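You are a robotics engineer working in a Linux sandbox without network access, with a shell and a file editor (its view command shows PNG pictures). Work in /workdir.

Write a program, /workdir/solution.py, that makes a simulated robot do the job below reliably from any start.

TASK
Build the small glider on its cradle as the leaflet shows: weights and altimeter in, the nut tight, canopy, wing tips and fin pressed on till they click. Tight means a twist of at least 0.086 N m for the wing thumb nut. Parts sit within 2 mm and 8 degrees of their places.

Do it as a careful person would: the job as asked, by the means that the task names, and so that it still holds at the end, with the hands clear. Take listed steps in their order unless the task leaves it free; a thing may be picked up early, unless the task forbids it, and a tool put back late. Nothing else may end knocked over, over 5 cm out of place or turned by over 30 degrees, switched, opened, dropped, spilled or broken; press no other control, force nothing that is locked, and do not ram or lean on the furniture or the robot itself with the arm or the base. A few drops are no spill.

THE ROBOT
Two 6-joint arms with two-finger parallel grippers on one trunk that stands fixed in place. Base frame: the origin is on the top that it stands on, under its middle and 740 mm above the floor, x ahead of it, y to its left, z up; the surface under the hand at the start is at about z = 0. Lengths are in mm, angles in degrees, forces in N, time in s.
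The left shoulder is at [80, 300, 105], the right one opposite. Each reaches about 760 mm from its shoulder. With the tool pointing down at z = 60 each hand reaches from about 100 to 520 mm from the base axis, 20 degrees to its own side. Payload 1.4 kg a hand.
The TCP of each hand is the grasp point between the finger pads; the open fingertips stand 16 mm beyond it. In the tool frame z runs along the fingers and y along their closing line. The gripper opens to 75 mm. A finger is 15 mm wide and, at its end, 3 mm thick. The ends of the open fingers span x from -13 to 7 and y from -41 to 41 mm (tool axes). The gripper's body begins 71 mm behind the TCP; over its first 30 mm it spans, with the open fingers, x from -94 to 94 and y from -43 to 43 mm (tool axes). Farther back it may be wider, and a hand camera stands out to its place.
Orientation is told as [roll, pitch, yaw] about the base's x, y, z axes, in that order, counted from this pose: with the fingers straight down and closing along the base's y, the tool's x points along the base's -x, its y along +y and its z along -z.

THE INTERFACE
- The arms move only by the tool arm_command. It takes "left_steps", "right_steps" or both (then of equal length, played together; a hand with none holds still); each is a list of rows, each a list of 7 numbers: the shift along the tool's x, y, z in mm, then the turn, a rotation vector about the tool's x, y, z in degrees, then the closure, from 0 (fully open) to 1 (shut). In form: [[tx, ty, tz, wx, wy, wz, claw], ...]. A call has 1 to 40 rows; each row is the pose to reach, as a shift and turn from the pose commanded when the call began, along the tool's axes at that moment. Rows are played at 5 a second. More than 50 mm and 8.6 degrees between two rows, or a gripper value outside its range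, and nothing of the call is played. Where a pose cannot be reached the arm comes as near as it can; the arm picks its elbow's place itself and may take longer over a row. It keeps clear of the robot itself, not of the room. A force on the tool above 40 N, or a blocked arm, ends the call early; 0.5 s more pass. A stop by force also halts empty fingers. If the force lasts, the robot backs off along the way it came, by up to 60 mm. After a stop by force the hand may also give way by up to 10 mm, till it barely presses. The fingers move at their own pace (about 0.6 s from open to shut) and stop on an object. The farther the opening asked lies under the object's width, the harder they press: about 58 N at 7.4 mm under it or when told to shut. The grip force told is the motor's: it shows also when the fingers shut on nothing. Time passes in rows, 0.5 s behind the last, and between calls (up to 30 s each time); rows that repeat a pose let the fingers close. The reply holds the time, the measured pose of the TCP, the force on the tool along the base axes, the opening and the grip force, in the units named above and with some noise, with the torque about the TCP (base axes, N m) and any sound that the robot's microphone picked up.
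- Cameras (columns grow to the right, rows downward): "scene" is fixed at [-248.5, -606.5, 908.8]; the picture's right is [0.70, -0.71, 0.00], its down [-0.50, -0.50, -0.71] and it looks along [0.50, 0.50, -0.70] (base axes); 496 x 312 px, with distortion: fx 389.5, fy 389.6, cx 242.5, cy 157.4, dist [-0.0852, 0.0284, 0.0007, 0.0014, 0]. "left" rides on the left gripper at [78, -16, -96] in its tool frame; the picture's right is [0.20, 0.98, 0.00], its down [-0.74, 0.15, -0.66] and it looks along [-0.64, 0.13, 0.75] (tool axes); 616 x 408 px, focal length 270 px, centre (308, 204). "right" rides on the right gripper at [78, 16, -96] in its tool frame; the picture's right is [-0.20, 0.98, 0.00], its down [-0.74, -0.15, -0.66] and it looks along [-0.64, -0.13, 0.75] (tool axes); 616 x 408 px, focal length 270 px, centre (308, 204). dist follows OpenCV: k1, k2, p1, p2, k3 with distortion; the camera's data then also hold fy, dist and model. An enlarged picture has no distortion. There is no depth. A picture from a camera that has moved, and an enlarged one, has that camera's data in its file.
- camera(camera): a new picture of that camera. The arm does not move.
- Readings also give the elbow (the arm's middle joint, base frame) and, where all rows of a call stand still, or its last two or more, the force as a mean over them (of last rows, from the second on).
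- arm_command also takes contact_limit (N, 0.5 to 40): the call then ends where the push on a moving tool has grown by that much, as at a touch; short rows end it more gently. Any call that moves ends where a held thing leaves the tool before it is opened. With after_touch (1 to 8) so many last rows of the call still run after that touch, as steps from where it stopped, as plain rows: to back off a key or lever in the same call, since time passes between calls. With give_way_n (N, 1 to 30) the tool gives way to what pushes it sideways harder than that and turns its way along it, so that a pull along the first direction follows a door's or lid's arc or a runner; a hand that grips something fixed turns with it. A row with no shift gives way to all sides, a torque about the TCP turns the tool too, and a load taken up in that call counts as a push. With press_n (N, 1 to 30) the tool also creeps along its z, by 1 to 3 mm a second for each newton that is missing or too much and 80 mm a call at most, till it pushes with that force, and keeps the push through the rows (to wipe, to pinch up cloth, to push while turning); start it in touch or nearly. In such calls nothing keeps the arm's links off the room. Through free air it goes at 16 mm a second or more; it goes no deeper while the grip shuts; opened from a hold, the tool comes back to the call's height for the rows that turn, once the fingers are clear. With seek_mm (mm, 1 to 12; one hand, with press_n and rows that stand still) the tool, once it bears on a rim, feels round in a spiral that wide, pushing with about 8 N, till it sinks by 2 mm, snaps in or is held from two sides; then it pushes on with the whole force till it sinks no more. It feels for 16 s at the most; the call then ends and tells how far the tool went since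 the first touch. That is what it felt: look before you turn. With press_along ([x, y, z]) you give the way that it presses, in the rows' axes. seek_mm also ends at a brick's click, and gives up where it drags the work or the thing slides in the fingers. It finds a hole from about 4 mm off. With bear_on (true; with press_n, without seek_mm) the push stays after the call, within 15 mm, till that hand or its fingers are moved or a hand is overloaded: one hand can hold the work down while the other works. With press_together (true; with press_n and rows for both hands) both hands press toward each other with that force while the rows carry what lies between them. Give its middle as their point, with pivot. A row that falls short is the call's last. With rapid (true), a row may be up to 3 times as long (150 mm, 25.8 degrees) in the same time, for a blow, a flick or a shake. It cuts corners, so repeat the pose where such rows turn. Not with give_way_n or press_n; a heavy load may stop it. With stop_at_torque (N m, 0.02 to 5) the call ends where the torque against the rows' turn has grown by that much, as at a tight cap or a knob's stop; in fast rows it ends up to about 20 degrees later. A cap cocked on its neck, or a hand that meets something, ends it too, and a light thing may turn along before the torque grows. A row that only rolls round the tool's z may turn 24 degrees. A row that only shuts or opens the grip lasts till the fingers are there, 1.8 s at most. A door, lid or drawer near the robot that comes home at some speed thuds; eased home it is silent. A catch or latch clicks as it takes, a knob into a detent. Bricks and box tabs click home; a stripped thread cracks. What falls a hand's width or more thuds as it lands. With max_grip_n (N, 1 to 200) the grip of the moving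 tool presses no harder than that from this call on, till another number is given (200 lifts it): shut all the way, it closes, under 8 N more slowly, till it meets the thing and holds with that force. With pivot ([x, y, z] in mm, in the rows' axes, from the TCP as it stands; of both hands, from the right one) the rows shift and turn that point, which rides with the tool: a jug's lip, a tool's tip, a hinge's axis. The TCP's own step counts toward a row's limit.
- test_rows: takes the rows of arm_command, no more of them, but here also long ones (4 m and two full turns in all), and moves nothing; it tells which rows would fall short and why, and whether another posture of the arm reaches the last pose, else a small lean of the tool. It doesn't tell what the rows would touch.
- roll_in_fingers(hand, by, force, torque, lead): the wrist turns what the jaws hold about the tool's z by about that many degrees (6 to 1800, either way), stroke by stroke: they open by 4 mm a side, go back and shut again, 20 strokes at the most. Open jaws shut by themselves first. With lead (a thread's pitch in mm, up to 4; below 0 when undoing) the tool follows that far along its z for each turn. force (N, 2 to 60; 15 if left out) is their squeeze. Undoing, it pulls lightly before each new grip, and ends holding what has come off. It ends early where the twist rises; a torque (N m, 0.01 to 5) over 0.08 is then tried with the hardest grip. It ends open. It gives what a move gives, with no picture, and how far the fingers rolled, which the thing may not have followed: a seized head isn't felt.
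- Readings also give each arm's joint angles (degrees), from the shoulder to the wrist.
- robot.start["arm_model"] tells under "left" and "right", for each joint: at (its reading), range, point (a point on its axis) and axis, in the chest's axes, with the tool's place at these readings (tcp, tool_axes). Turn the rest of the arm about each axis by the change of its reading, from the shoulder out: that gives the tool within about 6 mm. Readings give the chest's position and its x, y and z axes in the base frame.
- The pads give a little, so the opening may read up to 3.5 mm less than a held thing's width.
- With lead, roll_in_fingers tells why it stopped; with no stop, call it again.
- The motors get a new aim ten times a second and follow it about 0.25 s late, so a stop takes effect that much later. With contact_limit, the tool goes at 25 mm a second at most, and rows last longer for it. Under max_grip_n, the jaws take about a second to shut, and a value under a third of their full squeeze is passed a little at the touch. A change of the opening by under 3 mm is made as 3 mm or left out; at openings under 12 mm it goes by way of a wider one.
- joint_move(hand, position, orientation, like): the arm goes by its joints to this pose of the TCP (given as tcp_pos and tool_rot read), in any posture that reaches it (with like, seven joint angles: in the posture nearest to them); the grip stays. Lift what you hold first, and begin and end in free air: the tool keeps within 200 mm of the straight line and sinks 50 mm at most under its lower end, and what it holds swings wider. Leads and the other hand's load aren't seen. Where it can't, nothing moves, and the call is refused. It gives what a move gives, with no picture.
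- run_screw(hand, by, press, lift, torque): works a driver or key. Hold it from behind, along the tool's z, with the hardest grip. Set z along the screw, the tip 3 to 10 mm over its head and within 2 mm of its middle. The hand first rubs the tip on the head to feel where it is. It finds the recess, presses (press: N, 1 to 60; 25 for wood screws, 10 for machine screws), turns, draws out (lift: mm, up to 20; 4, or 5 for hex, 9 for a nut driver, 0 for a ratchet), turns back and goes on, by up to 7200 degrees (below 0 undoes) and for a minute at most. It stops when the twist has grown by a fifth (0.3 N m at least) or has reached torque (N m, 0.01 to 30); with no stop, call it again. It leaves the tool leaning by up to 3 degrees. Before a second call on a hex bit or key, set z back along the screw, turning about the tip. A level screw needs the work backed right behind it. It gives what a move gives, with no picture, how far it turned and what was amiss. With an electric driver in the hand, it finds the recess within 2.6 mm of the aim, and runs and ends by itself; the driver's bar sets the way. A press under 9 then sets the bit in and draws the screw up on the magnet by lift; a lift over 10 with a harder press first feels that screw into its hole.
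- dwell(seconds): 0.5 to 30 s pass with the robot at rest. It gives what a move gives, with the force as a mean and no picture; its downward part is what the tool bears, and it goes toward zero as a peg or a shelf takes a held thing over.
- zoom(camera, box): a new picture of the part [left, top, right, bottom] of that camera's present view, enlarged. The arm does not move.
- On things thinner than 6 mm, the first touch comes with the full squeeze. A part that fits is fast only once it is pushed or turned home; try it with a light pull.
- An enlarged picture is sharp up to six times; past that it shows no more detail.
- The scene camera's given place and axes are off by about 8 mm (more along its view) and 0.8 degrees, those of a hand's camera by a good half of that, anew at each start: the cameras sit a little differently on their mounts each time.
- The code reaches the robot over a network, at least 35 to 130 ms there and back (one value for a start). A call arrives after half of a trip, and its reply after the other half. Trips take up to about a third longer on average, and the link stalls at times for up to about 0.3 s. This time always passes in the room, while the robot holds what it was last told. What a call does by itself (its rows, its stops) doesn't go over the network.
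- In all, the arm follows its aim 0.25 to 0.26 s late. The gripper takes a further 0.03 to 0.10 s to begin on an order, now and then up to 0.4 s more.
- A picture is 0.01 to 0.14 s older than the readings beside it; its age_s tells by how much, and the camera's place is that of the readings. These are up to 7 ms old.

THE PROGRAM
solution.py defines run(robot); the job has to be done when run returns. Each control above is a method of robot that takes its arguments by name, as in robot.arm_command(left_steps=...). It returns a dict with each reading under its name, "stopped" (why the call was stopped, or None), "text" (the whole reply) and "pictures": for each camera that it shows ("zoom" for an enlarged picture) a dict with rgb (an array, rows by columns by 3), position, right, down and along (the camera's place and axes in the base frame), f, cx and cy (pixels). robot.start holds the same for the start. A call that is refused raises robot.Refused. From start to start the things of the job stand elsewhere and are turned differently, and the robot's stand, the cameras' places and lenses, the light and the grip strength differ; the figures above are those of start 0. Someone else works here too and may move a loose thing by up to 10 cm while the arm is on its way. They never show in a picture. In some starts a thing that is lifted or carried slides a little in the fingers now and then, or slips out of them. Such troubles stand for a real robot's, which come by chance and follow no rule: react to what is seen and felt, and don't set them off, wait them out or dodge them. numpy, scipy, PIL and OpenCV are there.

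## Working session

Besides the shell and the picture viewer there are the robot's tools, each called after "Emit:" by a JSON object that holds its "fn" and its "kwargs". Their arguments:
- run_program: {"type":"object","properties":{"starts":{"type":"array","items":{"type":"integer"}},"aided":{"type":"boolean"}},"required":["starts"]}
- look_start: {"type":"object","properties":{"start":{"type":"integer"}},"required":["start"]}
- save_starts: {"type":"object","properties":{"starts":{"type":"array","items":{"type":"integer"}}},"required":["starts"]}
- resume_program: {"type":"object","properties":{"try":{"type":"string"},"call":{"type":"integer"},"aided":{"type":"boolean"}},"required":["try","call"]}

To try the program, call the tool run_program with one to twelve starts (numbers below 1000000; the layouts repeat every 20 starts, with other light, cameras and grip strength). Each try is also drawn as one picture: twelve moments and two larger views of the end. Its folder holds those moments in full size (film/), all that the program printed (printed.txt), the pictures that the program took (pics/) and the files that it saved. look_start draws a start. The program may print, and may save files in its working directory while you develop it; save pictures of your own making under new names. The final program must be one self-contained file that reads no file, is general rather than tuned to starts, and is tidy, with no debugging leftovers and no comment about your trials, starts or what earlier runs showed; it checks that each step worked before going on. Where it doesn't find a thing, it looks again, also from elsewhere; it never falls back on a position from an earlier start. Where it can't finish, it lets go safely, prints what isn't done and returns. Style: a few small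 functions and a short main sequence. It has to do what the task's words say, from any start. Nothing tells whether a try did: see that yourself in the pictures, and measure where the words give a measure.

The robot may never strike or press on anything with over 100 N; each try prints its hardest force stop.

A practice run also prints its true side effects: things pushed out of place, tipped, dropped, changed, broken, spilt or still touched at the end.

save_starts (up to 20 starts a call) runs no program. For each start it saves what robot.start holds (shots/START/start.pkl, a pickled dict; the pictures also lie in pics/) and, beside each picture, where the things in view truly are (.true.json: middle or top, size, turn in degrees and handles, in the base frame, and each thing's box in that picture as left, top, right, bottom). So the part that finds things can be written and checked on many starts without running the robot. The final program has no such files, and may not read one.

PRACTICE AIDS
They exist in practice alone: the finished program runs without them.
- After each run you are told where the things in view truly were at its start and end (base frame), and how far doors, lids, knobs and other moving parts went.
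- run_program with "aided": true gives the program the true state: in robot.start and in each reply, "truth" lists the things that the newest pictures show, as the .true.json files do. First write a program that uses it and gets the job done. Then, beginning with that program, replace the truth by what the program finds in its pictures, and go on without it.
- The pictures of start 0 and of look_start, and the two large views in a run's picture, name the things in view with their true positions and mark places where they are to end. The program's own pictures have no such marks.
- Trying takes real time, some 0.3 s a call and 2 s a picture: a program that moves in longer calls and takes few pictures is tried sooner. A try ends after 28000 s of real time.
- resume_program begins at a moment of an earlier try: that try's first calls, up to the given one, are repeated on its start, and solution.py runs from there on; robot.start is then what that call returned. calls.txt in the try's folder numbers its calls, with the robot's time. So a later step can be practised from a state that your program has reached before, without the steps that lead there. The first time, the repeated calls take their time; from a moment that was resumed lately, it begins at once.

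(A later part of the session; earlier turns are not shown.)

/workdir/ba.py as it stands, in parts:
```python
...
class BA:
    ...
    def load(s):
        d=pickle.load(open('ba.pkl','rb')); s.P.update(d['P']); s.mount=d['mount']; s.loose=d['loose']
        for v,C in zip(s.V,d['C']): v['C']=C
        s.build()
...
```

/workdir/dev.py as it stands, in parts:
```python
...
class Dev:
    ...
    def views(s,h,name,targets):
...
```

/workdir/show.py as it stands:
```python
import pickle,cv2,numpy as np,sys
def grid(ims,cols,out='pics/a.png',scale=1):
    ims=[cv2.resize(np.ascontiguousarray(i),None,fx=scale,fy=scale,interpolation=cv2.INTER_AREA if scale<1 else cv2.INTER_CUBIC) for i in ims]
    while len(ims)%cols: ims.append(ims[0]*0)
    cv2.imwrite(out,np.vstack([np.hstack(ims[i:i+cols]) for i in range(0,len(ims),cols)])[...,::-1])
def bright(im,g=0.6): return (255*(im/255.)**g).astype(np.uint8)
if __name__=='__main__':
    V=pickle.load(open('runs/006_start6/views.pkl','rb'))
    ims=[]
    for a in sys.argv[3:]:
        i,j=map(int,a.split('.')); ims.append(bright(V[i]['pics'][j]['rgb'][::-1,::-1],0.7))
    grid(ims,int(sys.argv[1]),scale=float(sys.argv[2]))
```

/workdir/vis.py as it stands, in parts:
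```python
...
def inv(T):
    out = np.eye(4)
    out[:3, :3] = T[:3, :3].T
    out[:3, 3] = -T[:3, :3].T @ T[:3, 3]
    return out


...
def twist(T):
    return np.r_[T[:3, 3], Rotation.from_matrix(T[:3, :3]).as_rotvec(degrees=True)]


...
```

View /workdir/pics/a.png

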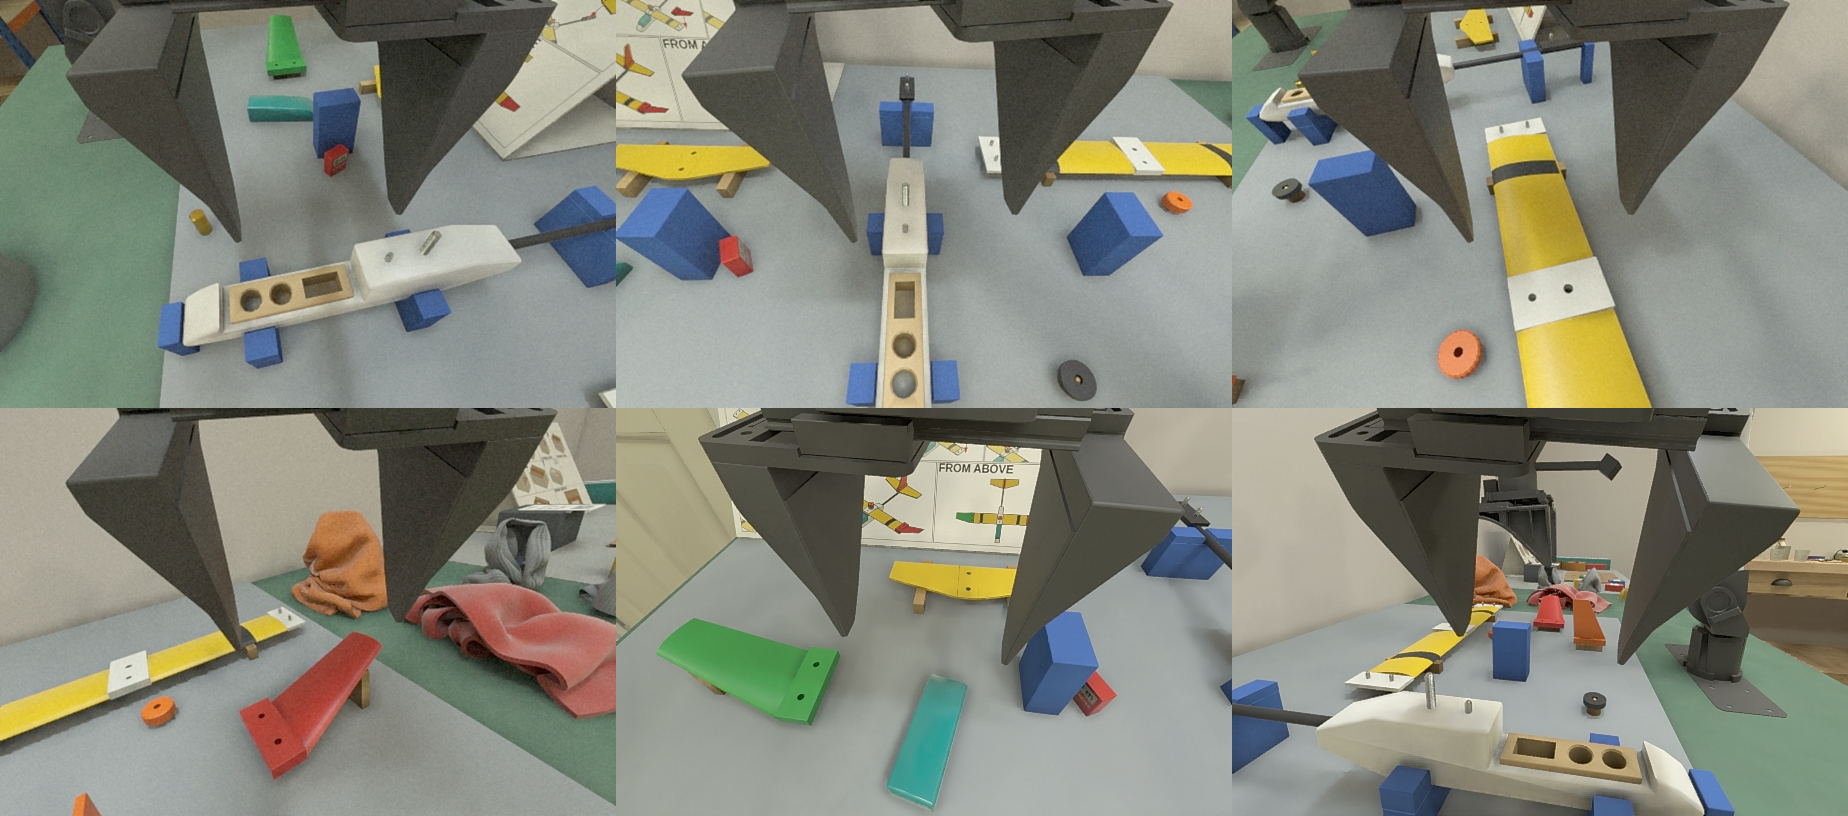

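```bash
cd /workdir; python -c "
import cv2,numpy as np
from show import grid
ims=[cv2.imread('runs/005_start5/hleaf%s.png'%k)[...,::-1] for k in ('00','10','20','01','11','21')]
print([i.shape for i in ims])
grid(ims,3)
"
```

```text
[(408, 616, 3), (408, 616, 3), (408, 616, 3), (408, 616, 3), (408, 616, 3), (408, 616, 3)]
```

View /workdir/pics/a.png

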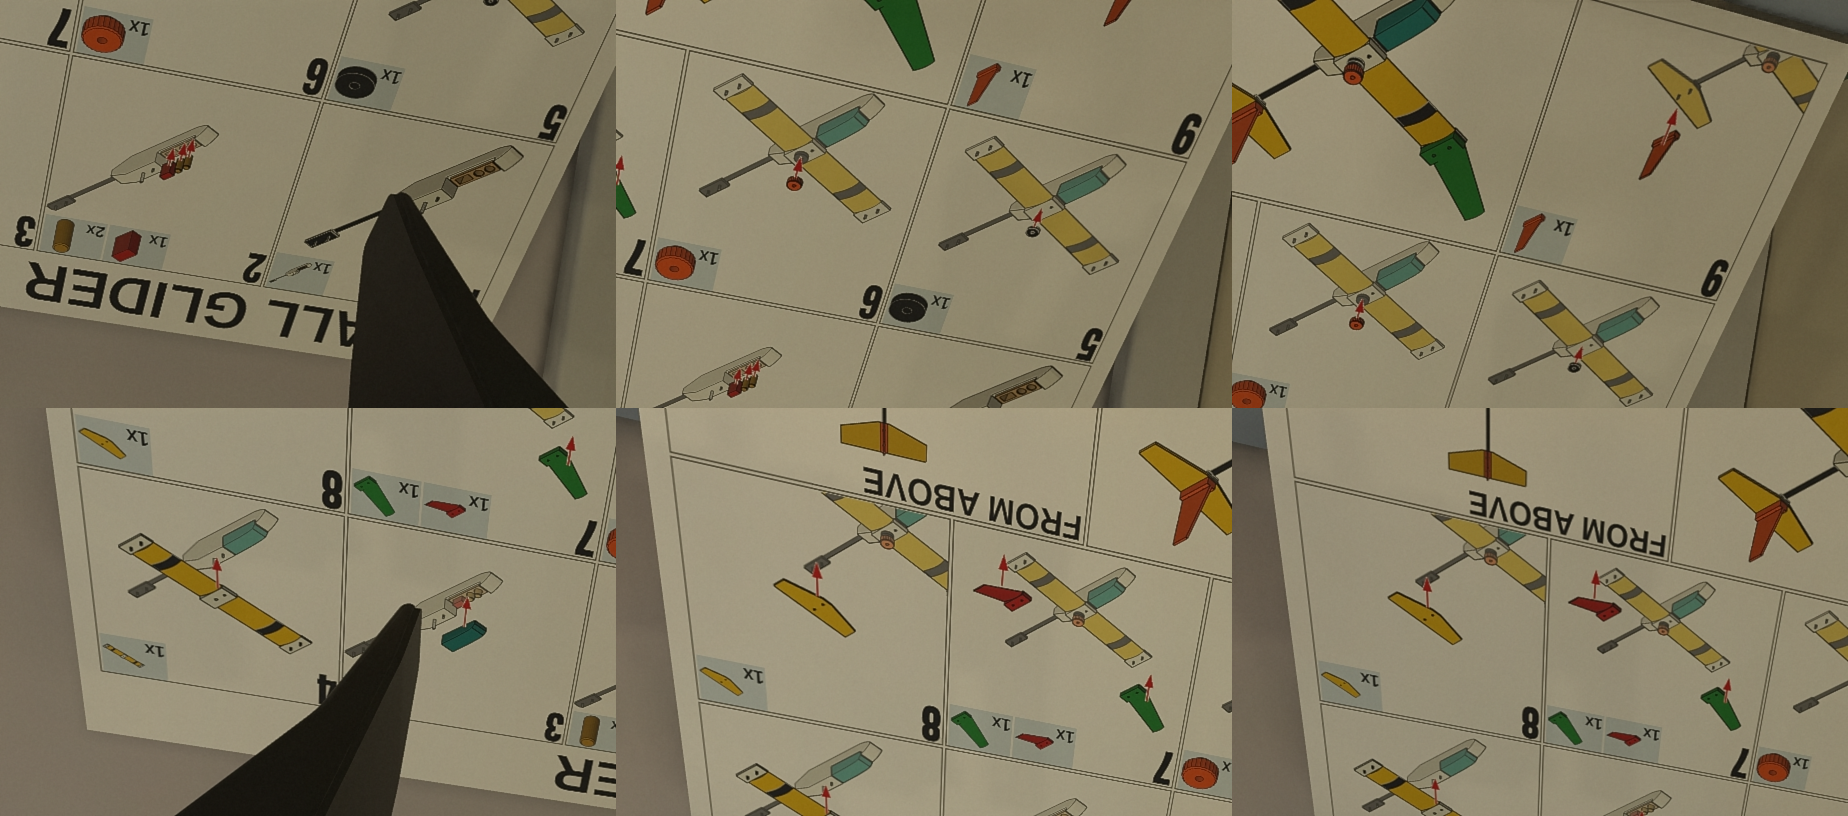

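```bash
cd /workdir; python show.py 3 1 38.0 39.0 40.0 38.1 39.1 40.1 38.2 39.2 40.2; python -c "import matplotlib; print(matplotlib.__version__)"; cat t.py
```

```text
from model0 import *
from kin import *
np.set_printoptions(linewidth=200,suppress=True,precision=2)
L=pickle.load(open('runs/008_start6/log.pkl','rb')); st=pickle.load(open('shots/6/start.pkl','rb')); h='right'; k=Kin(st,h)
def camT(p):
    T=np.eye(4); T[:3,:3]=Rotation.from_matrix(np.array([p['right'],p['down'],p['along']]).T).as_matrix(); T[:3,3]=p['position']; return T
def tcp(r):
    T=np.eye(4); T[:3,:3]=rpy(*r[h+'_tool_rot']); T[:3,3]=r[h+'_tcp_pos']; return T
X=np.array([twist(inv(MOUNT[h])@inv(tcp(l['r']))@camT(l['pic'])) for l in L]); print('mount',X.mean(0),X.std(0)); M=MOUNT[h]@untwist(X.mean(0))
def jac(q):
    p,R=k.fk(q); J=[]
    for i in range(6):
        a,B=k.fk(q+np.eye(6)[i]*.01); J.append(np.r_[(a-p)/1000,Rotation.from_matrix(B@R.T).as_rotvec()]/np.radians(.01))
    return np.array(J).T
for i,l in enumerate(L):
    T=camT(l['pic'])@inv(M); q=k.ik(T[:3,3],T[:3,:3],l['cmd'][-1])[0]; c=l['cmd'][-1]
    tau=jac(q).T@np.r_[l['r'][h+'_force'],l['r'][h+'_moment']]
    l['q']=q;l['tau']=tau
    if i<55 or l['tag']!='tri': print(l['tag'].ljust(6),(c-L[0]['cmd'][0])[0].round(2) if l['tag']=='tri' else '',c-q,'dp',T[:3,3]-k.fk(c)[0],'tau',tau if l['tag'] in('press','tri') else '')Traceback (most recent call last):
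  File "<string>", line 1, in <module>
    import matplotlib; print(matplotlib.__version__)
    ^^^^^^^^^^^^^^^^^
ModuleNotFoundError: No module named 'matplotlib'
```

View /workdir/pics/a.png

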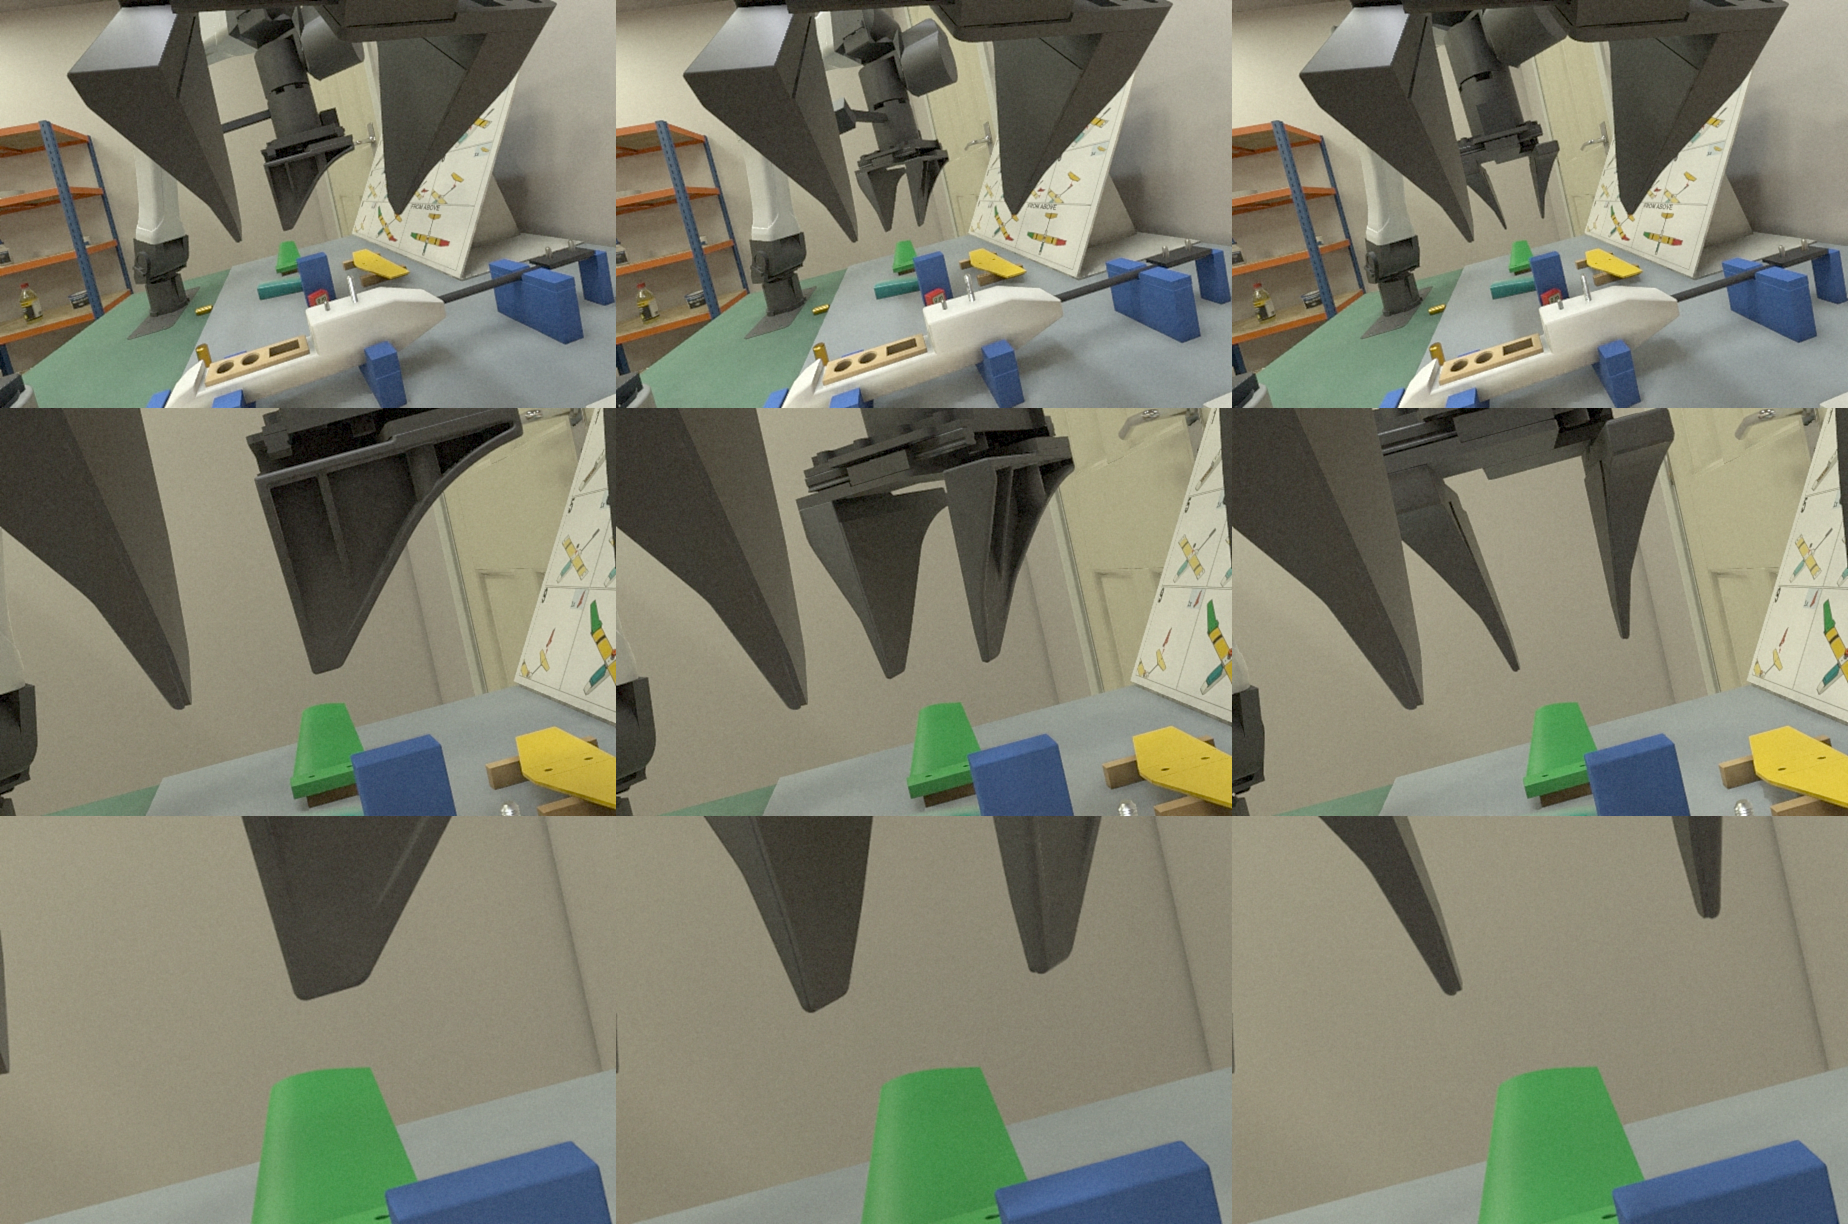

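```bash
cd /workdir; python t.py | head -100 | cut -c1-150
```

```text
mount [ 0.1  -0.28  0.62  0.1  -0.1   0.16] [0.23 0.34 0.16 0.03 0.03 0.03]
start   [-0.08 -0.83  0.69 -0.14  0.18 -0.48] dp [ 1.    2.61 -1.67] tau 
tri    0.15 [ 0.02 -1.    0.86 -0.3   0.33 -0.34] dp [ 1.22  2.49 -1.79] tau [ 0.03 -0.19 -0.56 -0.39 -0.04 -0.  ]
tri    0.3 [ 0.13 -1.13  0.99 -0.44  0.48 -0.2 ] dp [ 1.33  2.26 -1.91] tau [-0.2  -0.   -0.5  -0.51  0.11 -0.05]
tri    0.45 [ 0.04 -0.84  0.45 -0.32  0.43 -0.07] dp [-0.15  1.31 -2.47] tau [ 0.26 -0.18 -0.5  -0.3  -0.18  0.09]
tri    0.6 [ 0.2  -0.98  0.58 -0.47  0.58  0.09] dp [ 0.19  0.85 -2.59] tau [-0.08 -0.27 -0.66 -0.41  0.02  0.  ]
tri    0.75 [ 0.27 -1.13  0.72 -0.6   0.53  0.11] dp [ 0.61  0.49 -2.75] tau [ 0.05  0.   -0.32 -0.28 -0.02  0.01]
tri    0.9 [ 0.34 -0.61  0.06  0.02  0.49  0.21] dp [ 0.82 -0.07 -2.97] tau [ 0.04 -0.14 -0.79 -0.6  -0.    0.01]
tri    1.05 [ 0.1  -0.77  0.18 -0.18  0.43  0.1 ] dp [-0.21  0.67 -3.16] tau [-0.25  0.13 -0.14 -0.21  0.1  -0.03]
tri    1.2 [ 0.25 -0.91  0.33 -0.32  0.59  0.26] dp [ 0.14  0.34 -3.26] tau [-0.1  -0.03 -0.39 -0.33  0.06 -0.04]
tri    1.05 [ 0.08 -0.78  0.2  -0.17  0.44  0.1 ] dp [-0.2   0.81 -3.14] tau [ 0.17  0.09 -0.24 -0.28 -0.06 -0.04]
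tri    0.9 [-0.07 -0.58  0.02 -0.02  0.28 -0.05] dp [-0.62  1.09 -2.89] tau [-0.04 -0.17 -0.64 -0.47  0.02 -0.06]
tri    0.75 [-0.11 -0.45 -0.15  0.06  0.16 -0.15] dp [-0.89  0.78 -2.94] tau [-0.09  0.16  0.03 -0.12 -0.   -0.  ]
tri    0.6 [-0.17 -0.28 -0.34  0.25 -0.   -0.25] dp [-0.88  0.7  -2.89] tau [-0.01  0.29  0.06 -0.18  0.   -0.  ]
tri    0.45 [-0.12 -0.13 -0.49  0.38  0.11 -0.26] dp [-0.96  0.72 -2.74] tau [ 0.16  0.02  0.12  0.07 -0.08  0.04]
tri    0.3 [-0.25  0.03 -0.64  0.55 -0.05 -0.39] dp [-1.17  0.97 -2.59] tau [0.03 0.33 0.33 0.06 0.02 0.04]
tri    0.15 [-0.33  0.16 -0.67  0.61 -0.22 -0.52] dp [-1.14  1.07 -2.05] tau [ 0.19  0.28  0.6   0.32 -0.12  0.04]
tri    0.0 [-0.29  0.26 -0.2   0.29 -0.26 -0.57] dp [-0.62  1.17  0.37] tau [ 0.1   0.18  0.61  0.41 -0.07  0.04]
tri    -0.15 [-0.39  0.42 -0.37  0.4  -0.42 -0.67] dp [-0.9   1.07  0.53] tau [ 0.1   0.32  0.81  0.5  -0.04  0.03]
tri    -0.3 [-0.24  0.35 -0.16  0.23 -0.32 -0.19] dp [-0.18  0.54  1.06] tau [-0.11 -0.21 -0.41 -0.2   0.12 -0.03]
tri    -0.45 [-0.25  0.51 -0.31  0.3  -0.42 -0.23] dp [-0.35  0.15  1.26] tau [ 0.02 -0.04  0.23  0.25 -0.02  0.08]
tri    -0.6 [-0.33  0.5  -0.45  0.2  -0.29 -0.34] dp [-1.7   0.2   0.77] tau [ 0.08  0.59  1.07  0.53 -0.05  0.04]
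tri    -0.75 [-0.31  0.47 -0.52  0.41 -0.44 -0.36] dp [-0.83  0.2   0.25] tau [ 0.15  0.02  0.07  0.05 -0.04  0.02]
tri    -0.9 [-0.31  0.61 -0.71  0.53 -0.59 -0.42] dp [-0.84 -0.3   0.14] tau [ 0.03  0.26  0.75  0.48 -0.    0.03]
tri    -1.05 [-0.14  0.17  0.02  0.02 -0.51 -0.33] dp [ 0.35 -0.34  0.91] tau [ 0.13  0.04  0.44  0.37 -0.07  0.06]
tri    -1.2 [-0.3   0.33 -0.13  0.19 -0.66 -0.49] dp [0.07 0.17 1.08] tau [ 0.21 -0.12  0.14  0.23 -0.08  0.07]
tri    -1.05 [-0.15  0.17  0.03  0.04 -0.51 -0.34] dp [ 0.4  -0.2   0.96] tau [ 0.1   0.27  0.49  0.21 -0.01  0.01]
tri    -0.9 [ 0.03  0.02  0.18 -0.11 -0.36 -0.17] dp [ 0.84 -0.66  0.85] tau [ 0.03 -0.03  0.14  0.18 -0.04  0.03]
tri    -0.75 [-0.03 -0.09  0.27 -0.12 -0.29 -0.12] dp [ 0.84 -0.1   0.6 ] tau [-0.06 -0.11 -0.64 -0.5   0.04 -0.04]
tri    -0.6 [ 0.12 -0.25  0.44 -0.23 -0.18  0.07] dp [ 1.46 -0.42  0.46] tau [-0.09 -0.34 -0.89 -0.53  0.04 -0.  ]
tri    -0.45 [ 0.14 -0.43  0.61 -0.45  0.01  0.17] dp [ 1.09 -0.21  0.34] tau [ 0.13 -0.05 -0.29 -0.25 -0.05 -0.02]
tri    -0.3 [ 0.18 -0.54  0.46 -0.29  0.07  0.25] dp [ 1.27 -0.19 -0.89] tau [-0.13 -0.27 -0.51 -0.28  0.08 -0.03]
tri    -0.15 [ 0.23 -0.68  0.52 -0.33  0.22  0.34] dp [ 1.31 -0.09 -1.38] tau [-0.08 -0.28 -0.8  -0.53  0.04 -0.02]
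tri    0.0 [ 0.22 -0.86  0.57 -0.54  0.39  0.34] dp [ 0.49 -0.01 -1.94] tau [-0.22 -0.2  -0.61 -0.42  0.1  -0.05]
d1      [-0.06 -0.44 -0.05 -0.15 -0.11  0.08] dp [-0.41 -0.39 -2.47] tau 
d1      [-0.07  0.22  0.07  0.04  0.08  0.12] dp [-0.05  0.61  1.28] tau 
d1      [-0.02 -0.68  0.14 -0.08  0.02  0.08] dp [ 0.36  0.45 -2.88] tau 
d1      [-0.21  0.34 -0.51 -0.04 -0.36 -0.1 ] dp [-1.88 -1.32 -0.13] tau 
d1      [ 0.13  0.11  0.4  -0.09 -0.11  0.07] dp [ 1.58 -0.05  2.02] tau 
d2      [-0.12  0.    0.04 -0.1  -0.07 -0.1 ] dp [-0.54  0.23  0.26] tau 
d2      [ 0.08  0.16 -0.14 -0.06  0.15  0.2 ] dp [-0.55 -0.7   0.36] tau 
d2      [-0.06 -0.29 -0.22  0.17 -0.02  0.05] dp [-0.14  0.16 -2.36] tau 
d2      [-0.02 -0.04  0.26 -0.1  -0.11 -0.01] dp [0.62 0.26 0.83] tau 
d2      [ 0.1  -0.36  0.29  0.02 -0.11  0.11] dp [ 1.66  0.16 -0.77] tau 
d3      [-0.    0.04 -0.22 -0.02  0.02  0.09] dp [-0.73 -0.61 -0.62] tau 
d3      [ 0.05  0.15 -0.03  0.03 -0.07  0.21] dp [ 0.35 -0.51  0.65] tau 
d3      [-0.01  0.17 -0.22  0.07  0.09  0.1 ] dp [-0.63 -0.22  0.04] tau 
d3      [ 0.14 -0.07 -0.1  -0.01  0.16  0.11] dp [-0.04 -0.56 -0.7 ] tau 
d3      [ 0.12 -0.15  0.41 -0.23 -0.05  0.07] dp [ 1.12 -0.17  0.88] tau 
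plain   [ 0.24  0.43 -0.4  -0.37  0.6   0.13] dp [-2.71 -1.96  1.02] tau 
plain   [-0.45  0.16  1.01 -0.35 -0.23 -0.51] dp [0.6  3.27 4.59] tau 
plain   [ 0.14 -0.01 -0.16 -0.74 -0.21  0.22] dp [-1.75 -3.6   0.01] tau 
plain   [-0.41 -0.5   0.75 -1.03  0.24 -0.48] dp [-3.01  1.85  0.88] tau 
plain   [ 0.1  -1.    0.94 -0.87  0.36 -0.31] dp [-0.13  0.83 -1.09] tau 
slow    [-0.19 -0.83  0.56  0.32 -0.35  0.1 ] dp [ 3.    2.41 -2.47] tau 
slow    [ 0.24 -0.68 -0.83 -0.31  0.4   0.09] dp [-2.89 -2.91 -6.59] tau 
slow    [ 0.05  0.56 -0.17  0.22  0.46  0.14] dp [-0.6   0.69  2.08] tau 
slow    [ 0.38 -0.31 -0.17  0.49  0.3  -0.2 ] dp [ 1.75  0.19 -2.6 ] tau 
slow    [-0.3   0.43 -0.44  0.46 -0.26  0.23] dp [-0.42  0.6   0.27] tau 
slow    [-0.38 -0.97 -0.16 -0.32 -0.59 -0.21] dp [-1.45 -0.48 -5.38] tau 
slow    [ 0.25 -1.21  1.02 -0.84 -0.04 -0.45] dp [ 1.5  -0.21 -1.86] tau 
slow    [-0.19  0.64 -0.33  0.48 -0.25  0.64] dp [0.53 0.21 1.66] tau 
start   [ 0.16  0.97 -0.86  0.58  0.34  0.46] dp [-0.87 -1.17  3.9 ] tau 
d1      [ 0.02 -0.32 -0.14  0.17 -0.    0.02] dp [ 0.25 -0.09 -3.25] tau 
d1      [0.03 0.41 0.09 0.19 0.18 0.14] dp [0.9  0.63 4.2 ] tau 
d1      [ 0.03 -0.94 -0.13 -0.14 -0.15 -0.19] dp [-0.34 -0.74 -8.96] tau 
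d1      [ 0.03  0.42  0.26 -0.27 -0.04  0.1 ] dp [ 0.11 -0.47  4.7 ] tau 
d1      [-0.04 -0.93  0.03 -0.15 -0.4   0.06] dp [ 0.13 -0.91 -7.78] tau 
d2      [ 0.13  0.35 -0.01 -0.27  0.03  0.03] dp [-0.63 -1.52  2.41] tau 
d2      [-0.12  0.05 -0.35  0.14 -0.05 -0.03] dp [-1.12  0.49 -1.49] tau 
d2      [ 0.03 -0.35 -0.11 -0.05 -0.07  0.04] dp [-0.22 -0.67 -3.78] tau 
d2      [ 0.08 -0.19 -0.06  0.24  0.08 -0.07] dp [ 0.83 -0.03 -1.51] tau 
d2      [-0.02 -0.72 -0.19  0.13 -0.12 -0.11] dp [ 0.02 -0.05 -6.88] tau 
d3      [-0.07 -0.13 -0.32  0.14 -0.09 -0.22] dp [-0.8   0.2  -2.79] tau 
d3      [-0.13  0.17  0.1  -0.33 -0.05 -0.03] dp [-1.29  0.6   1.43] tau 
d3      [-0.03 -0.12  0.22 -0.04 -0.02  0.1 ] dp [0.65 0.37 0.32] tau 
d3      [-0.01 -0.16 -0.38 -0.04  0.09 -0.07] dp [-1.61 -0.34 -3.78] tau 
d3      [-0.24 -0.33 -0.12 -0.17 -0.24 -0.19] dp [-1.62  0.95 -3.76] tau 
plain   [-0.56 -0.33  0.27  0.02 -0.36 -0.17] dp [-0.57  4.16 -1.05] tau 
plain   [-0.2  -1.33 -0.2  -0.59 -0.4  -0.32] dp [ -2.87  -0.35 -13.49] tau 
plain   [ 0.02 -0.08 -0.33  0.37  0.09  0.32] dp [ 0.24 -0.09 -2.08] tau 
plain   [ 0.08 -1.36  0.83  0.3  -0.4  -0.3 ] dp [ 4.82  0.41 -5.73] tau 
plain   [ 0.13 -0.99  0.3  -0.16 -0.29 -0.16] dp [ 1.38 -1.42 -6.62] tau 
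slow    [-0.21 -0.88 -0.56 -0.41  0.08 -0.36] dp [ -3.76   0.89 -11.87] tau 
slow    [-0.16  0.82 -0.51  0.74  0.46  0.38] dp [-0.32  2.53  5.06] tau 
slow    [ 0.22  0.58 -0.73 -0.17 -0.13 -0.  ] dp [-2.21 -3.58  0.05] tau 
slow    [-0.07  0.89  0.14 -0.1  -0.18 -0.24] dp [0.1  0.34 8.1 ] tau 
slow    [ 0.1  -0.64 -0.24 -0.67  0.15 -0.41] dp [-2.96 -1.55 -8.16] tau 
slow    [-0.26  0.8  -0.23  0.15  0.26 -0.25] dp [-1.49  2.86  5.58] tau 
slow    [ 0.18 -1.01 -0.28 -0.13 -0.38  0.09] dp [  0.12  -2.99 -10.45] tau 
slow    [ 0.14 -1.2   0.87 -0.97 -0.72  0.23] dp [ 1.46 -3.15 -6.59] tau 
close   [ 2.26 -0.48  0.3  -0.02 -0.52 -3.38] dp [ 4.62 -8.09 -1.  ] tau 
press   [ 2.34  1.6   2.38 -3.   -0.48 -3.81] dp [ 5.56 -7.66 17.16] tau [-3.54 -3.54 -3.91 -0.07 -0.05  0.81]
press   [ 2.37  3.01  3.03 -4.26 -0.45 -3.94] dp [ 5.76 -7.5  26.12] tau [-3.57 -4.75 -4.7   0.15  0.03  0.86]
press   [ 2.34  3.61  3.43 -5.   -0.45 -4.29] dp [ 5.77 -7.11 30.48] tau [-3.93 -5.22 -4.76  0.53  0.17  0.82]
press   [ 2.39  4.03  3.97 -6.08 -0.44 -4.27] dp [ 5.31 -7.48 34.83] tau [-3.57 -5.85 -5.28  0.51  0.05  0.96]
press   [ 2.4   4.45  4.37 -7.13 -0.44 -4.27] dp [ 4.27 -7.93 38.62] tau [-3.43 -6.71 -5.94  0.67 -0.01  0.95]
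press   [ 2.38  5.    4.68 -7.87 -0.45 -4.48] dp [ 4.04 -7.75 42.37] tau [-3.64 -7.22 -6.    1.05  0.09  0.93]
press   [ 2.41  5.3   4.94 -8.55 -0.56 -5.45] dp [ 3.75 -7.59 44.86] tau [-3.84 -7.16 -5.66  1.27 -0.21  1.15]
press   [ 2.5   5.77  5.52 -9.58 -0.45 -5.9 ] dp [ 3.92 -7.25 49.44] tau [-3.82 -8.55 -7.24  0.93 -0.18  1.2 ]
```

```bash
cd /workdir; df -h . | tail -1; mkdir -p old; cp solution.py old/fric.py; cat > arm0.py <<'E'
from vis import *
DOWN = np.diag([-1.0, 1, -1])
BASE=dict(left=np.array([60,300,105.]),right=np.array([60,-300,105.]))
LIM=np.array([[-148,173],[-88,118],[2,175],[-88,88],[2,178],[-118,118]])
def rot(axis,deg):
    a=np.radians(deg); R=np.zeros(np.shape(a)+(3,3)); i,j=(axis+1)%3,(axis+2)%3
    R[...,axis,axis]=1; R[...,i,i]=R[...,j,j]=np.cos(a); R[...,j,i]=np.sin(a); R[...,i,j]=-np.sin(a); return R
def fk(q,base):
    q=np.asarray(q,float); a=np.radians(np.cumsum(q[...,1:4],-1)-[0,13.76,0]); L=np.array([264,252.25,74.])
    r=20+np.sin(a)@L; z=np.cos(a)@L; b=np.radians(q[...,0])
    T=np.zeros(q.shape[:-1]+(4,4)); T[...,3,3]=1
    T[...,:3,:3]=rot(2,q[...,0])@rot(1,q[...,1:4].sum(-1)-180)@rot(0,90-q[...,4])@rot(2,-q[...,5])@DOWN
    T[...,:3,3]=base+np.stack([r*np.cos(b),r*np.sin(b),z],-1)+T[...,:3,:3]@[44,0,166.3]
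    return T
def ik(T,base):
    w=T[...,:3,3]-T[...,:3,:3]@[44,0,166.3]-base; q0=np.degrees(np.arctan2(w[...,1],w[...,0]))
    R=rot(2,-q0)@T[...,:3,:3]@DOWN
    pitch=np.arctan2(R[...,0,2],R[...,2,2]); roll=np.arcsin(np.clip(-R[...,1,2],-1,1)); yaw=np.arctan2(R[...,1,0],R[...,1,1])
    r=np.hypot(w[...,0],w[...,1])-20+74*np.sin(pitch); z=w[...,2]+74*np.cos(pitch)
    c=(r*r+z*z-264**2-252.25**2)/(2*264*252.25); bend=np.arccos(np.where(abs(c)<1,c,np.nan))
    q1=np.degrees(np.arctan2(r,z)-np.arctan2(252.25*np.sin(bend),264+252.25*np.cos(bend))); q2=np.degrees(bend)+13.76
    return np.stack([q0,q1,q2,180+np.degrees(pitch)-q1-q2,90-np.degrees(roll),-np.degrees(yaw)],-1)
def tool(p,o):
    T=np.eye(4); T[:3,:3]=Rotation.from_euler('xyz',o,degrees=True).as_matrix()@DOWN; T[:3,3]=p; return T
if __name__=='__main__':
    import pickle
    np.set_printoptions(linewidth=200,suppress=True,precision=2)
    V=pickle.load(open('runs/006_start6/views.pkl','rb'))
    for v in V[:30]:
        h=v['hand']; r=v['read']; q=np.array(r[h+'_joint angles'])[[0,1,3,4,5,6]]; T=tool(r[h+'_tcp_pos'],r[h+'_tool_rot'])
        print(h,twist(inv(T)@fk(q,BASE[h])),ik(T,BASE[h])-q, r['chest position'])
E
python arm0.py
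cat > solution.py <<'E'
import sys,pickle
sys.path.insert(0,'/workdir')
from arm0 import *
np.set_printoptions(linewidth=200,suppress=True,precision=2)
def run(robot):
    h='right'; B=BASE[h]; rng=np.random.default_rng(0); log=[]; st={}
    def play(qs,tag,**kw):
        T0=inv(fk(st['c'],B)); r=robot.arm_command(right_steps=[[*map(float,twist(T0@fk(q,B))),0.7] for q in qs],**kw); st['c']=qs[-1]
        log.append(dict(tag=tag,cmd=np.array(qs),r=r)); return r
    for i in range(4):
        r=robot.dwell(seconds=0.5); p=robot.camera(camera=h); print(r['right_tcp_pos'],r['right_tool_rot'],r['right_joint angles'],p['right_tcp_pos'],p['pictures'][h]['position'],p['pictures'][h]['along'])
    for P,O in (([280,-100,125],[0,0,30]),([400,-40,140],[0,-20,40]),([560,-100,130],[0,-35,40])):
        robot.joint_move(hand=h,position=P,orientation=O); st['c']=ik(tool(P,O),B)
        side=np.array([1,0,0,0,1,1.]); wob=np.array([.5,0,0,0,1,.8])
        for name in ('plain','side','slow','dith','fast'):
            for i in range(6):
                p=P+rng.uniform(-1,1,3); Q=lambda z: ik(tool(p+[0,0,z],O),B)
                if name=='plain': rows=[Q(20),Q(20),Q(12),Q(6),Q(2),Q(0)]
                if name=='side': rows=[Q(20)+1.5*side,Q(20)+1.5*side,Q(12),Q(6),Q(2),Q(0)]
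                if name=='fast': rows=[Q(25)+2*side,Q(25)+2*side,Q(0),Q(0)]
                if name=='slow': rows=[Q(20)+1.5*side,Q(20)+1.5*side]+[Q(z)+1.5*side*z/20 for z in np.arange(18,-1,-2)]
                if name=='dith': rows=[Q(20),Q(20)]+[Q(z)+(-1)**k*(0.3+z/25)*(z>0)*np.array([.6,0,1,-1,1,.8]) for k,z in enumerate(np.arange(18,-1,-2))]
                play(rows,name)
                if i>=4:
                    for z in (-2,-4,-6,-8,-10): play([Q(z)],name+'+')
    pickle.dump(log,open('log.pkl','wb'))
E
```

```text
/dev/vda        252G  1.7G   80G   3% /
right [ 0.2   0.01  0.4  -0.04  0.01  0.  ] [ 0.03  0.02 -0.12  0.07  0.03  0.03] [-0.2, 0.1, 105.0]
right [ 0.11  0.08  0.01  0.05  0.02 -0.01] [-0.03  0.05 -0.06  0.04 -0.06 -0.02] [-0.2, 0.1, 105.0]
right [ 0.56 -0.28  0.15  0.07  0.15  0.  ] [-0.   -0.01 -0.04 -0.11  0.02 -0.  ] [-0.2, 0.1, 105.0]
right [ 0.36 -0.15  0.25 -0.09 -0.04  0.03] [ 0.09 -0.09  0.02 -0.04  0.08  0.09] [-0.2, 0.1, 105.0]
right [ 0.28  0.56  0.22 -0.03  0.08  0.08] [-0.06  0.03 -0.09 -0.   -0.06 -0.11] [-0.2, 0.1, 105.0]
right [ 0.05  0.09 -0.33 -0.05  0.01 -0.03] [-0.    0.03  0.01 -0.04  0.05  0.03] [-0.2, 0.1, 105.0]
right [-0.17 -0.07  0.01 -0.01 -0.02 -0.04] [ 0.01 -0.02  0.04 -0.01  0.02  0.04] [-0.2, 0.1, 105.0]
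right [-0.47  0.01 -0.28  0.02 -0.09 -0.01] [-0.01 -0.05  0.16 -0.03 -0.02 -0.  ] [-0.2, 0.1, 105.0]
right [ 0.39  0.19 -0.01 -0.08  0.03 -0.  ] [ 0.04 -0.02  0.03 -0.09 -0.02  0.05] [-0.2, 0.1, 105.0]
right [ 0.11  0.01  0.5   0.01 -0.05 -0.1 ] [-0.04 -0.01 -0.09  0.11 -0.05  0.06] [-0.2, 0.1, 105.0]
right [ 0.46 -0.12  0.35 -0.05  0.08 -0.07] [ 0.04 -0.03 -0.07  0.02  0.06  0.11] [-0.2, 0.1, 105.0]
right [ 0.11 -0.15  0.25 -0.03 -0.03 -0.  ] [ 0.05  0.02 -0.07  0.07  0.04  0.05] [-0.2, 0.1, 105.0]
right [-0.13 -0.34  0.36  0.05  0.03  0.  ] [ 0.04 -0.04 -0.03  0.03 -0.04  0.04] [-0.2, 0.1, 105.0]
right [-0.01  0.13  0.01 -0.01 -0.04  0.07] [-0.    0.04 -0.04  0.04  0.02 -0.08] [-0.2, 0.1, 105.0]
right [-0.2   0.26  0.12 -0.03  0.02  0.1 ] [ 0.06 -0.04 -0.    0.06  0.03 -0.04] [-0.2, 0.1, 105.0]
right [-0.09 -0.12 -0.11 -0.01 -0.09 -0.  ] [ 0.06 -0.02  0.05 -0.02  0.09  0.06] [-0.2, 0.1, 105.0]
right [-0.06 -0.13 -0.08 -0.01  0.    0.02] [ 0.03 -0.02  0.04 -0.02  0.    0.01] [-0.2, 0.1, 105.0]
left [ 545.56    6.71 -388.06 -103.63   -0.09 -145.68] [-106.79    0.1    -0.07    0.08   39.45   61.47] [-0.2, 0.1, 105.0]
left [ 260.32  582.49 -221.32  -39.34   -0.01  -46.29] [-77.03   0.07  -0.15   0.06 -10.56 -12.41] [-0.2, 0.1, 105.0]
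left [  0.19 242.56   1.63   0.84  -0.02  -0.  ] [-32.18   0.07  -0.1    0.04  -0.76 -32.18] [-0.2, 0.1, 105.0]
left [ 287.27   53.29    1.67    1.11   -0.14 -159.09] [-53.15   0.08  -0.06   0.06  -0.14 105.95] [-0.2, 0.1, 105.0]
left [  1.27 260.31  -1.99  -0.78  -0.09  -0.78] [-45.99   0.04   0.04   0.02 -17.81 -41.46] [-0.2, 0.1, 105.0]
left [  0.03 -53.19  -0.52   1.19  -0.06   0.5 ] [ 9.4   0.    0.    0.06 -1.03  8.9 ] [-0.2, 0.1, 105.0]
left [ 74.98 -44.43  -0.39   0.52  -0.08 118.9 ] [ 33.4   -0.     0.03   0.04  -0.59 -85.5 ] [-0.2, 0.1, 105.0]
left [  -2.72   -0.92    0.3    -0.12    0.16 -158.9 ] [-18.42  -0.03  -0.04  -0.04   0.17 140.48] [-0.2, 0.1, 105.0]
left [ -0.34 213.79  -0.92  -0.62   0.01   0.2 ] [-42.05   0.01  -0.06   0.04   0.58 -42.25] [-0.2, 0.1, 105.0]
left [ 256.87    2.46    0.11   -0.09    0.03 -179.  ] [-75.38  -0.09   0.07   0.03   0.55 103.62] [-0.2, 0.1, 105.0]
left [ 103.18    0.18  -71.55 -102.36   -0.12 -147.81] [ -2.21   0.09  -0.05   0.07  69.4  177.06] [-0.2, 0.1, 105.0]
left [ 58.63 182.25 -33.   -20.08   0.08 -35.18] [-59.51  -0.02  -0.05   0.03  -9.52 -16.46] [-0.2, 0.1, 105.0]
left [ 188.86    1.43    0.52    0.53    0.1  -179.1 ] [-116.39    0.04    0.02   -0.04   -0.29   62.71] [-0.2, 0.1, 105.0]
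```

Emit:
{"fn": "run_program", "kwargs": {"starts": [6]}}

```text
start 6: the program crashed; ended at 1 s after 2 calls; force stops 0; side effects: none; picture: runs/009_start6/film.png
truly, at the start (base frame, mm): brass nose weight middle [143.0, 218.0, 6.0], turned -90.0 degrees; altimeter middle [317.0, 83.0, 22.0], turned 116.0 degrees; yellow wing middle [443.0, -315.0, 29.0], turned -90.0 degrees; black wing washer middle [228.0, -160.0, 22.0], turned -90.0 degrees; tailplane middle [423.0, 170.0, 25.0], turned -90.0 degrees; teal canopy middle [278.0, 188.0, 20.0], turned 78.0 degrees; wing thumb nut middle [380.0, -332.0, 16.0], turned 148.0 degrees; green wing tip middle [298.0, 322.0, 38.0], turned -90.0 degrees; red wing tip middle [298.0, -437.0, 38.0], turned -90.0 degrees; orange fin middle [231.0, -320.0, 53.0], turned -90.0 degrees; small glider leaflet middle [589.0, 265.0, 142.0], turned -90.0 degrees; white fuselage middle [363.0, -50.0, 65.0], turned -90.0 degrees; glider rigging board middle [423.0, -20.0, 37.0], turned -90.0 degrees; orange t-shirt middle [522.0, -640.0, 35.0], its own corners (two of the hem, then the upper outer ends) [[441.0, -635.0, 2.0], [517.0, -617.0, 1.0], [538.0, -738.0, 1.0], [461.0, -567.0, 3.0]], the middle of its top edge [614.0, -693.0, 2.0], 17% lying open; red terry cloth middle [277.0, -647.0, 20.0], its own corners [[267.0, -621.0, 3.0], [381.0, -622.0, 3.0], [390.0, -650.0, 3.0], [195.0, -580.0, 3.0]], 26% lying open
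truly, at the end (base frame, mm): brass nose weight middle [143.0, 218.0, 6.0], turned -90.0 degrees; altimeter middle [317.0, 83.0, 22.0], turned 116.0 degrees; yellow wing middle [443.0, -315.0, 29.0], turned -90.0 degrees; black wing washer middle [228.0, -160.0, 22.0], turned -90.0 degrees; tailplane middle [423.0, 170.0, 25.0], turned -90.0 degrees; teal canopy middle [278.0, 188.0, 20.0], turned 78.0 degrees; wing thumb nut middle [380.0, -332.0, 16.0], turned 148.0 degrees; green wing tip middle [298.0, 322.0, 38.0], turned -90.0 degrees; red wing tip middle [298.0, -437.0, 38.0], turned -90.0 degrees; orange fin middle [231.0, -320.0, 53.0], turned -90.0 degrees; small glider leaflet middle [589.0, 265.0, 142.0], turned -90.0 degrees; white fuselage middle [363.0, -50.0, 65.0], turned -90.0 degrees; glider rigging board middle [423.0, -20.0, 37.0], turned -90.0 degrees; orange t-shirt middle [522.0, -640.0, 35.0], its own corners (two of the hem, then the upper outer ends) [[441.0, -635.0, 2.0], [517.0, -617.0, 1.0], [538.0, -738.0, 1.0], [461.0, -567.0, 3.0]], the middle of its top edge [614.0, -693.0, 2.0], 17% lying open; red terry cloth middle [277.0, -647.0, 20.0], its own corners [[267.0, -621.0, 3.0], [381.0, -622.0, 3.0], [390.0, -650.0, 3.0], [195.0, -580.0, 3.0]], 26% lying open
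Traceback (most recent call last):
  File "solution.py", line 11, in run
    r=robot.dwell(seconds=0.5); p=robot.camera(camera=h); print(r['right_tcp_pos'],r['right_tool_rot'],r['right_joint angles'],p['right_tcp_pos'],p['pictures'][h]['position'],p['pictures'][h]['along'])
                                                                                                                               ~^^^^^^^^^^^^^^^^^
KeyError: 'right_tcp_pos'
```

```bash
cd /workdir; sed -i "s/p\['right_tcp_pos'\],//" solution.py
```

```text
(no output)
```

Emit:
{"fn": "run_program", "kwargs": {"starts": [6]}}

```text
start 6: the program ran to its end; ended at 319 s after 251 calls; force stops 0; side effects: none; picture: runs/010_start6/film.png
truly, at the start (base frame, mm): brass nose weight middle [143.0, 218.0, 6.0], turned -90.0 degrees; altimeter middle [317.0, 83.0, 22.0], turned 116.0 degrees; yellow wing middle [443.0, -315.0, 29.0], turned -90.0 degrees; black wing washer middle [228.0, -160.0, 22.0], turned -90.0 degrees; tailplane middle [423.0, 170.0, 25.0], turned -90.0 degrees; teal canopy middle [278.0, 188.0, 20.0], turned 78.0 degrees; wing thumb nut middle [380.0, -332.0, 16.0], turned 148.0 degrees; green wing tip middle [298.0, 322.0, 38.0], turned -90.0 degrees; red wing tip middle [298.0, -437.0, 38.0], turned -90.0 degrees; orange fin middle [231.0, -320.0, 53.0], turned -90.0 degrees; small glider leaflet middle [589.0, 265.0, 142.0], turned -90.0 degrees; white fuselage middle [363.0, -50.0, 65.0], turned -90.0 degrees; glider rigging board middle [423.0, -20.0, 37.0], turned -90.0 degrees; orange t-shirt middle [522.0, -640.0, 35.0], its own corners (two of the hem, then the upper outer ends) [[441.0, -635.0, 2.0], [517.0, -617.0, 1.0], [538.0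, -738.0, 1.0], [461.0, -567.0, 3.0]], the middle of its top edge [614.0, -693.0, 2.0], 17% lying open; red terry cloth middle [277.0, -647.0, 20.0], its own corners [[267.0, -621.0, 3.0], [381.0, -622.0, 3.0], [390.0, -650.0, 3.0], [195.0, -580.0, 3.0]], 26% lying open
truly, at the end (base frame, mm): brass nose weight middle [143.0, 218.0, 6.0], turned -90.0 degrees; altimeter middle [317.0, 83.0, 22.0], turned 116.0 degrees; yellow wing middle [443.0, -315.0, 29.0], turned -90.0 degrees; black wing washer middle [228.0, -160.0, 22.0], turned -90.0 degrees; tailplane middle [423.0, 170.0, 25.0], turned -90.0 degrees; teal canopy middle [278.0, 188.0, 20.0], turned 78.0 degrees; green wing tip middle [298.0, 322.0, 38.0], turned -90.0 degrees; red wing tip middle [298.0, -437.0, 38.0], turned -90.0 degrees; small glider leaflet middle [589.0, 265.0, 142.0], turned -90.0 degrees; glider rigging board middle [423.0, -20.0, 37.0], turned -90.0 degrees; white fuselage middle [363.0, -50.0, 65.0], turned -90.0 degrees
[399.1, -295.0, 118.3] [0.5, 1.4, 0.0] [0.5, 26.3, 0.0, 73.8, 81.2, 89.5, 0.5] [ 324.  -279.5  215.6] [ 0.62 -0.13 -0.77]
[399.1, -295.0, 118.3] [0.5, 1.4, 0.0] [0.5, 26.3, 0.0, 73.8, 81.2, 89.5, 0.5] [ 324.  -279.5  215.6] [ 0.62 -0.13 -0.77]
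[399.1, -295.0, 118.3] [0.5, 1.4, 0.0] [0.5, 26.3, 0.0, 73.8, 81.2, 89.5, 0.5] [ 324.  -279.5  215.6] [ 0.62 -0.13 -0.77]
[399.1, -295.0, 118.3] [0.5, 1.4, 0.0] [0.5, 26.3, 0.0, 73.8, 81.2, 89.5, 0.5] [ 324.  -279.5  215.6] [ 0.62 -0.13 -0.77]
```

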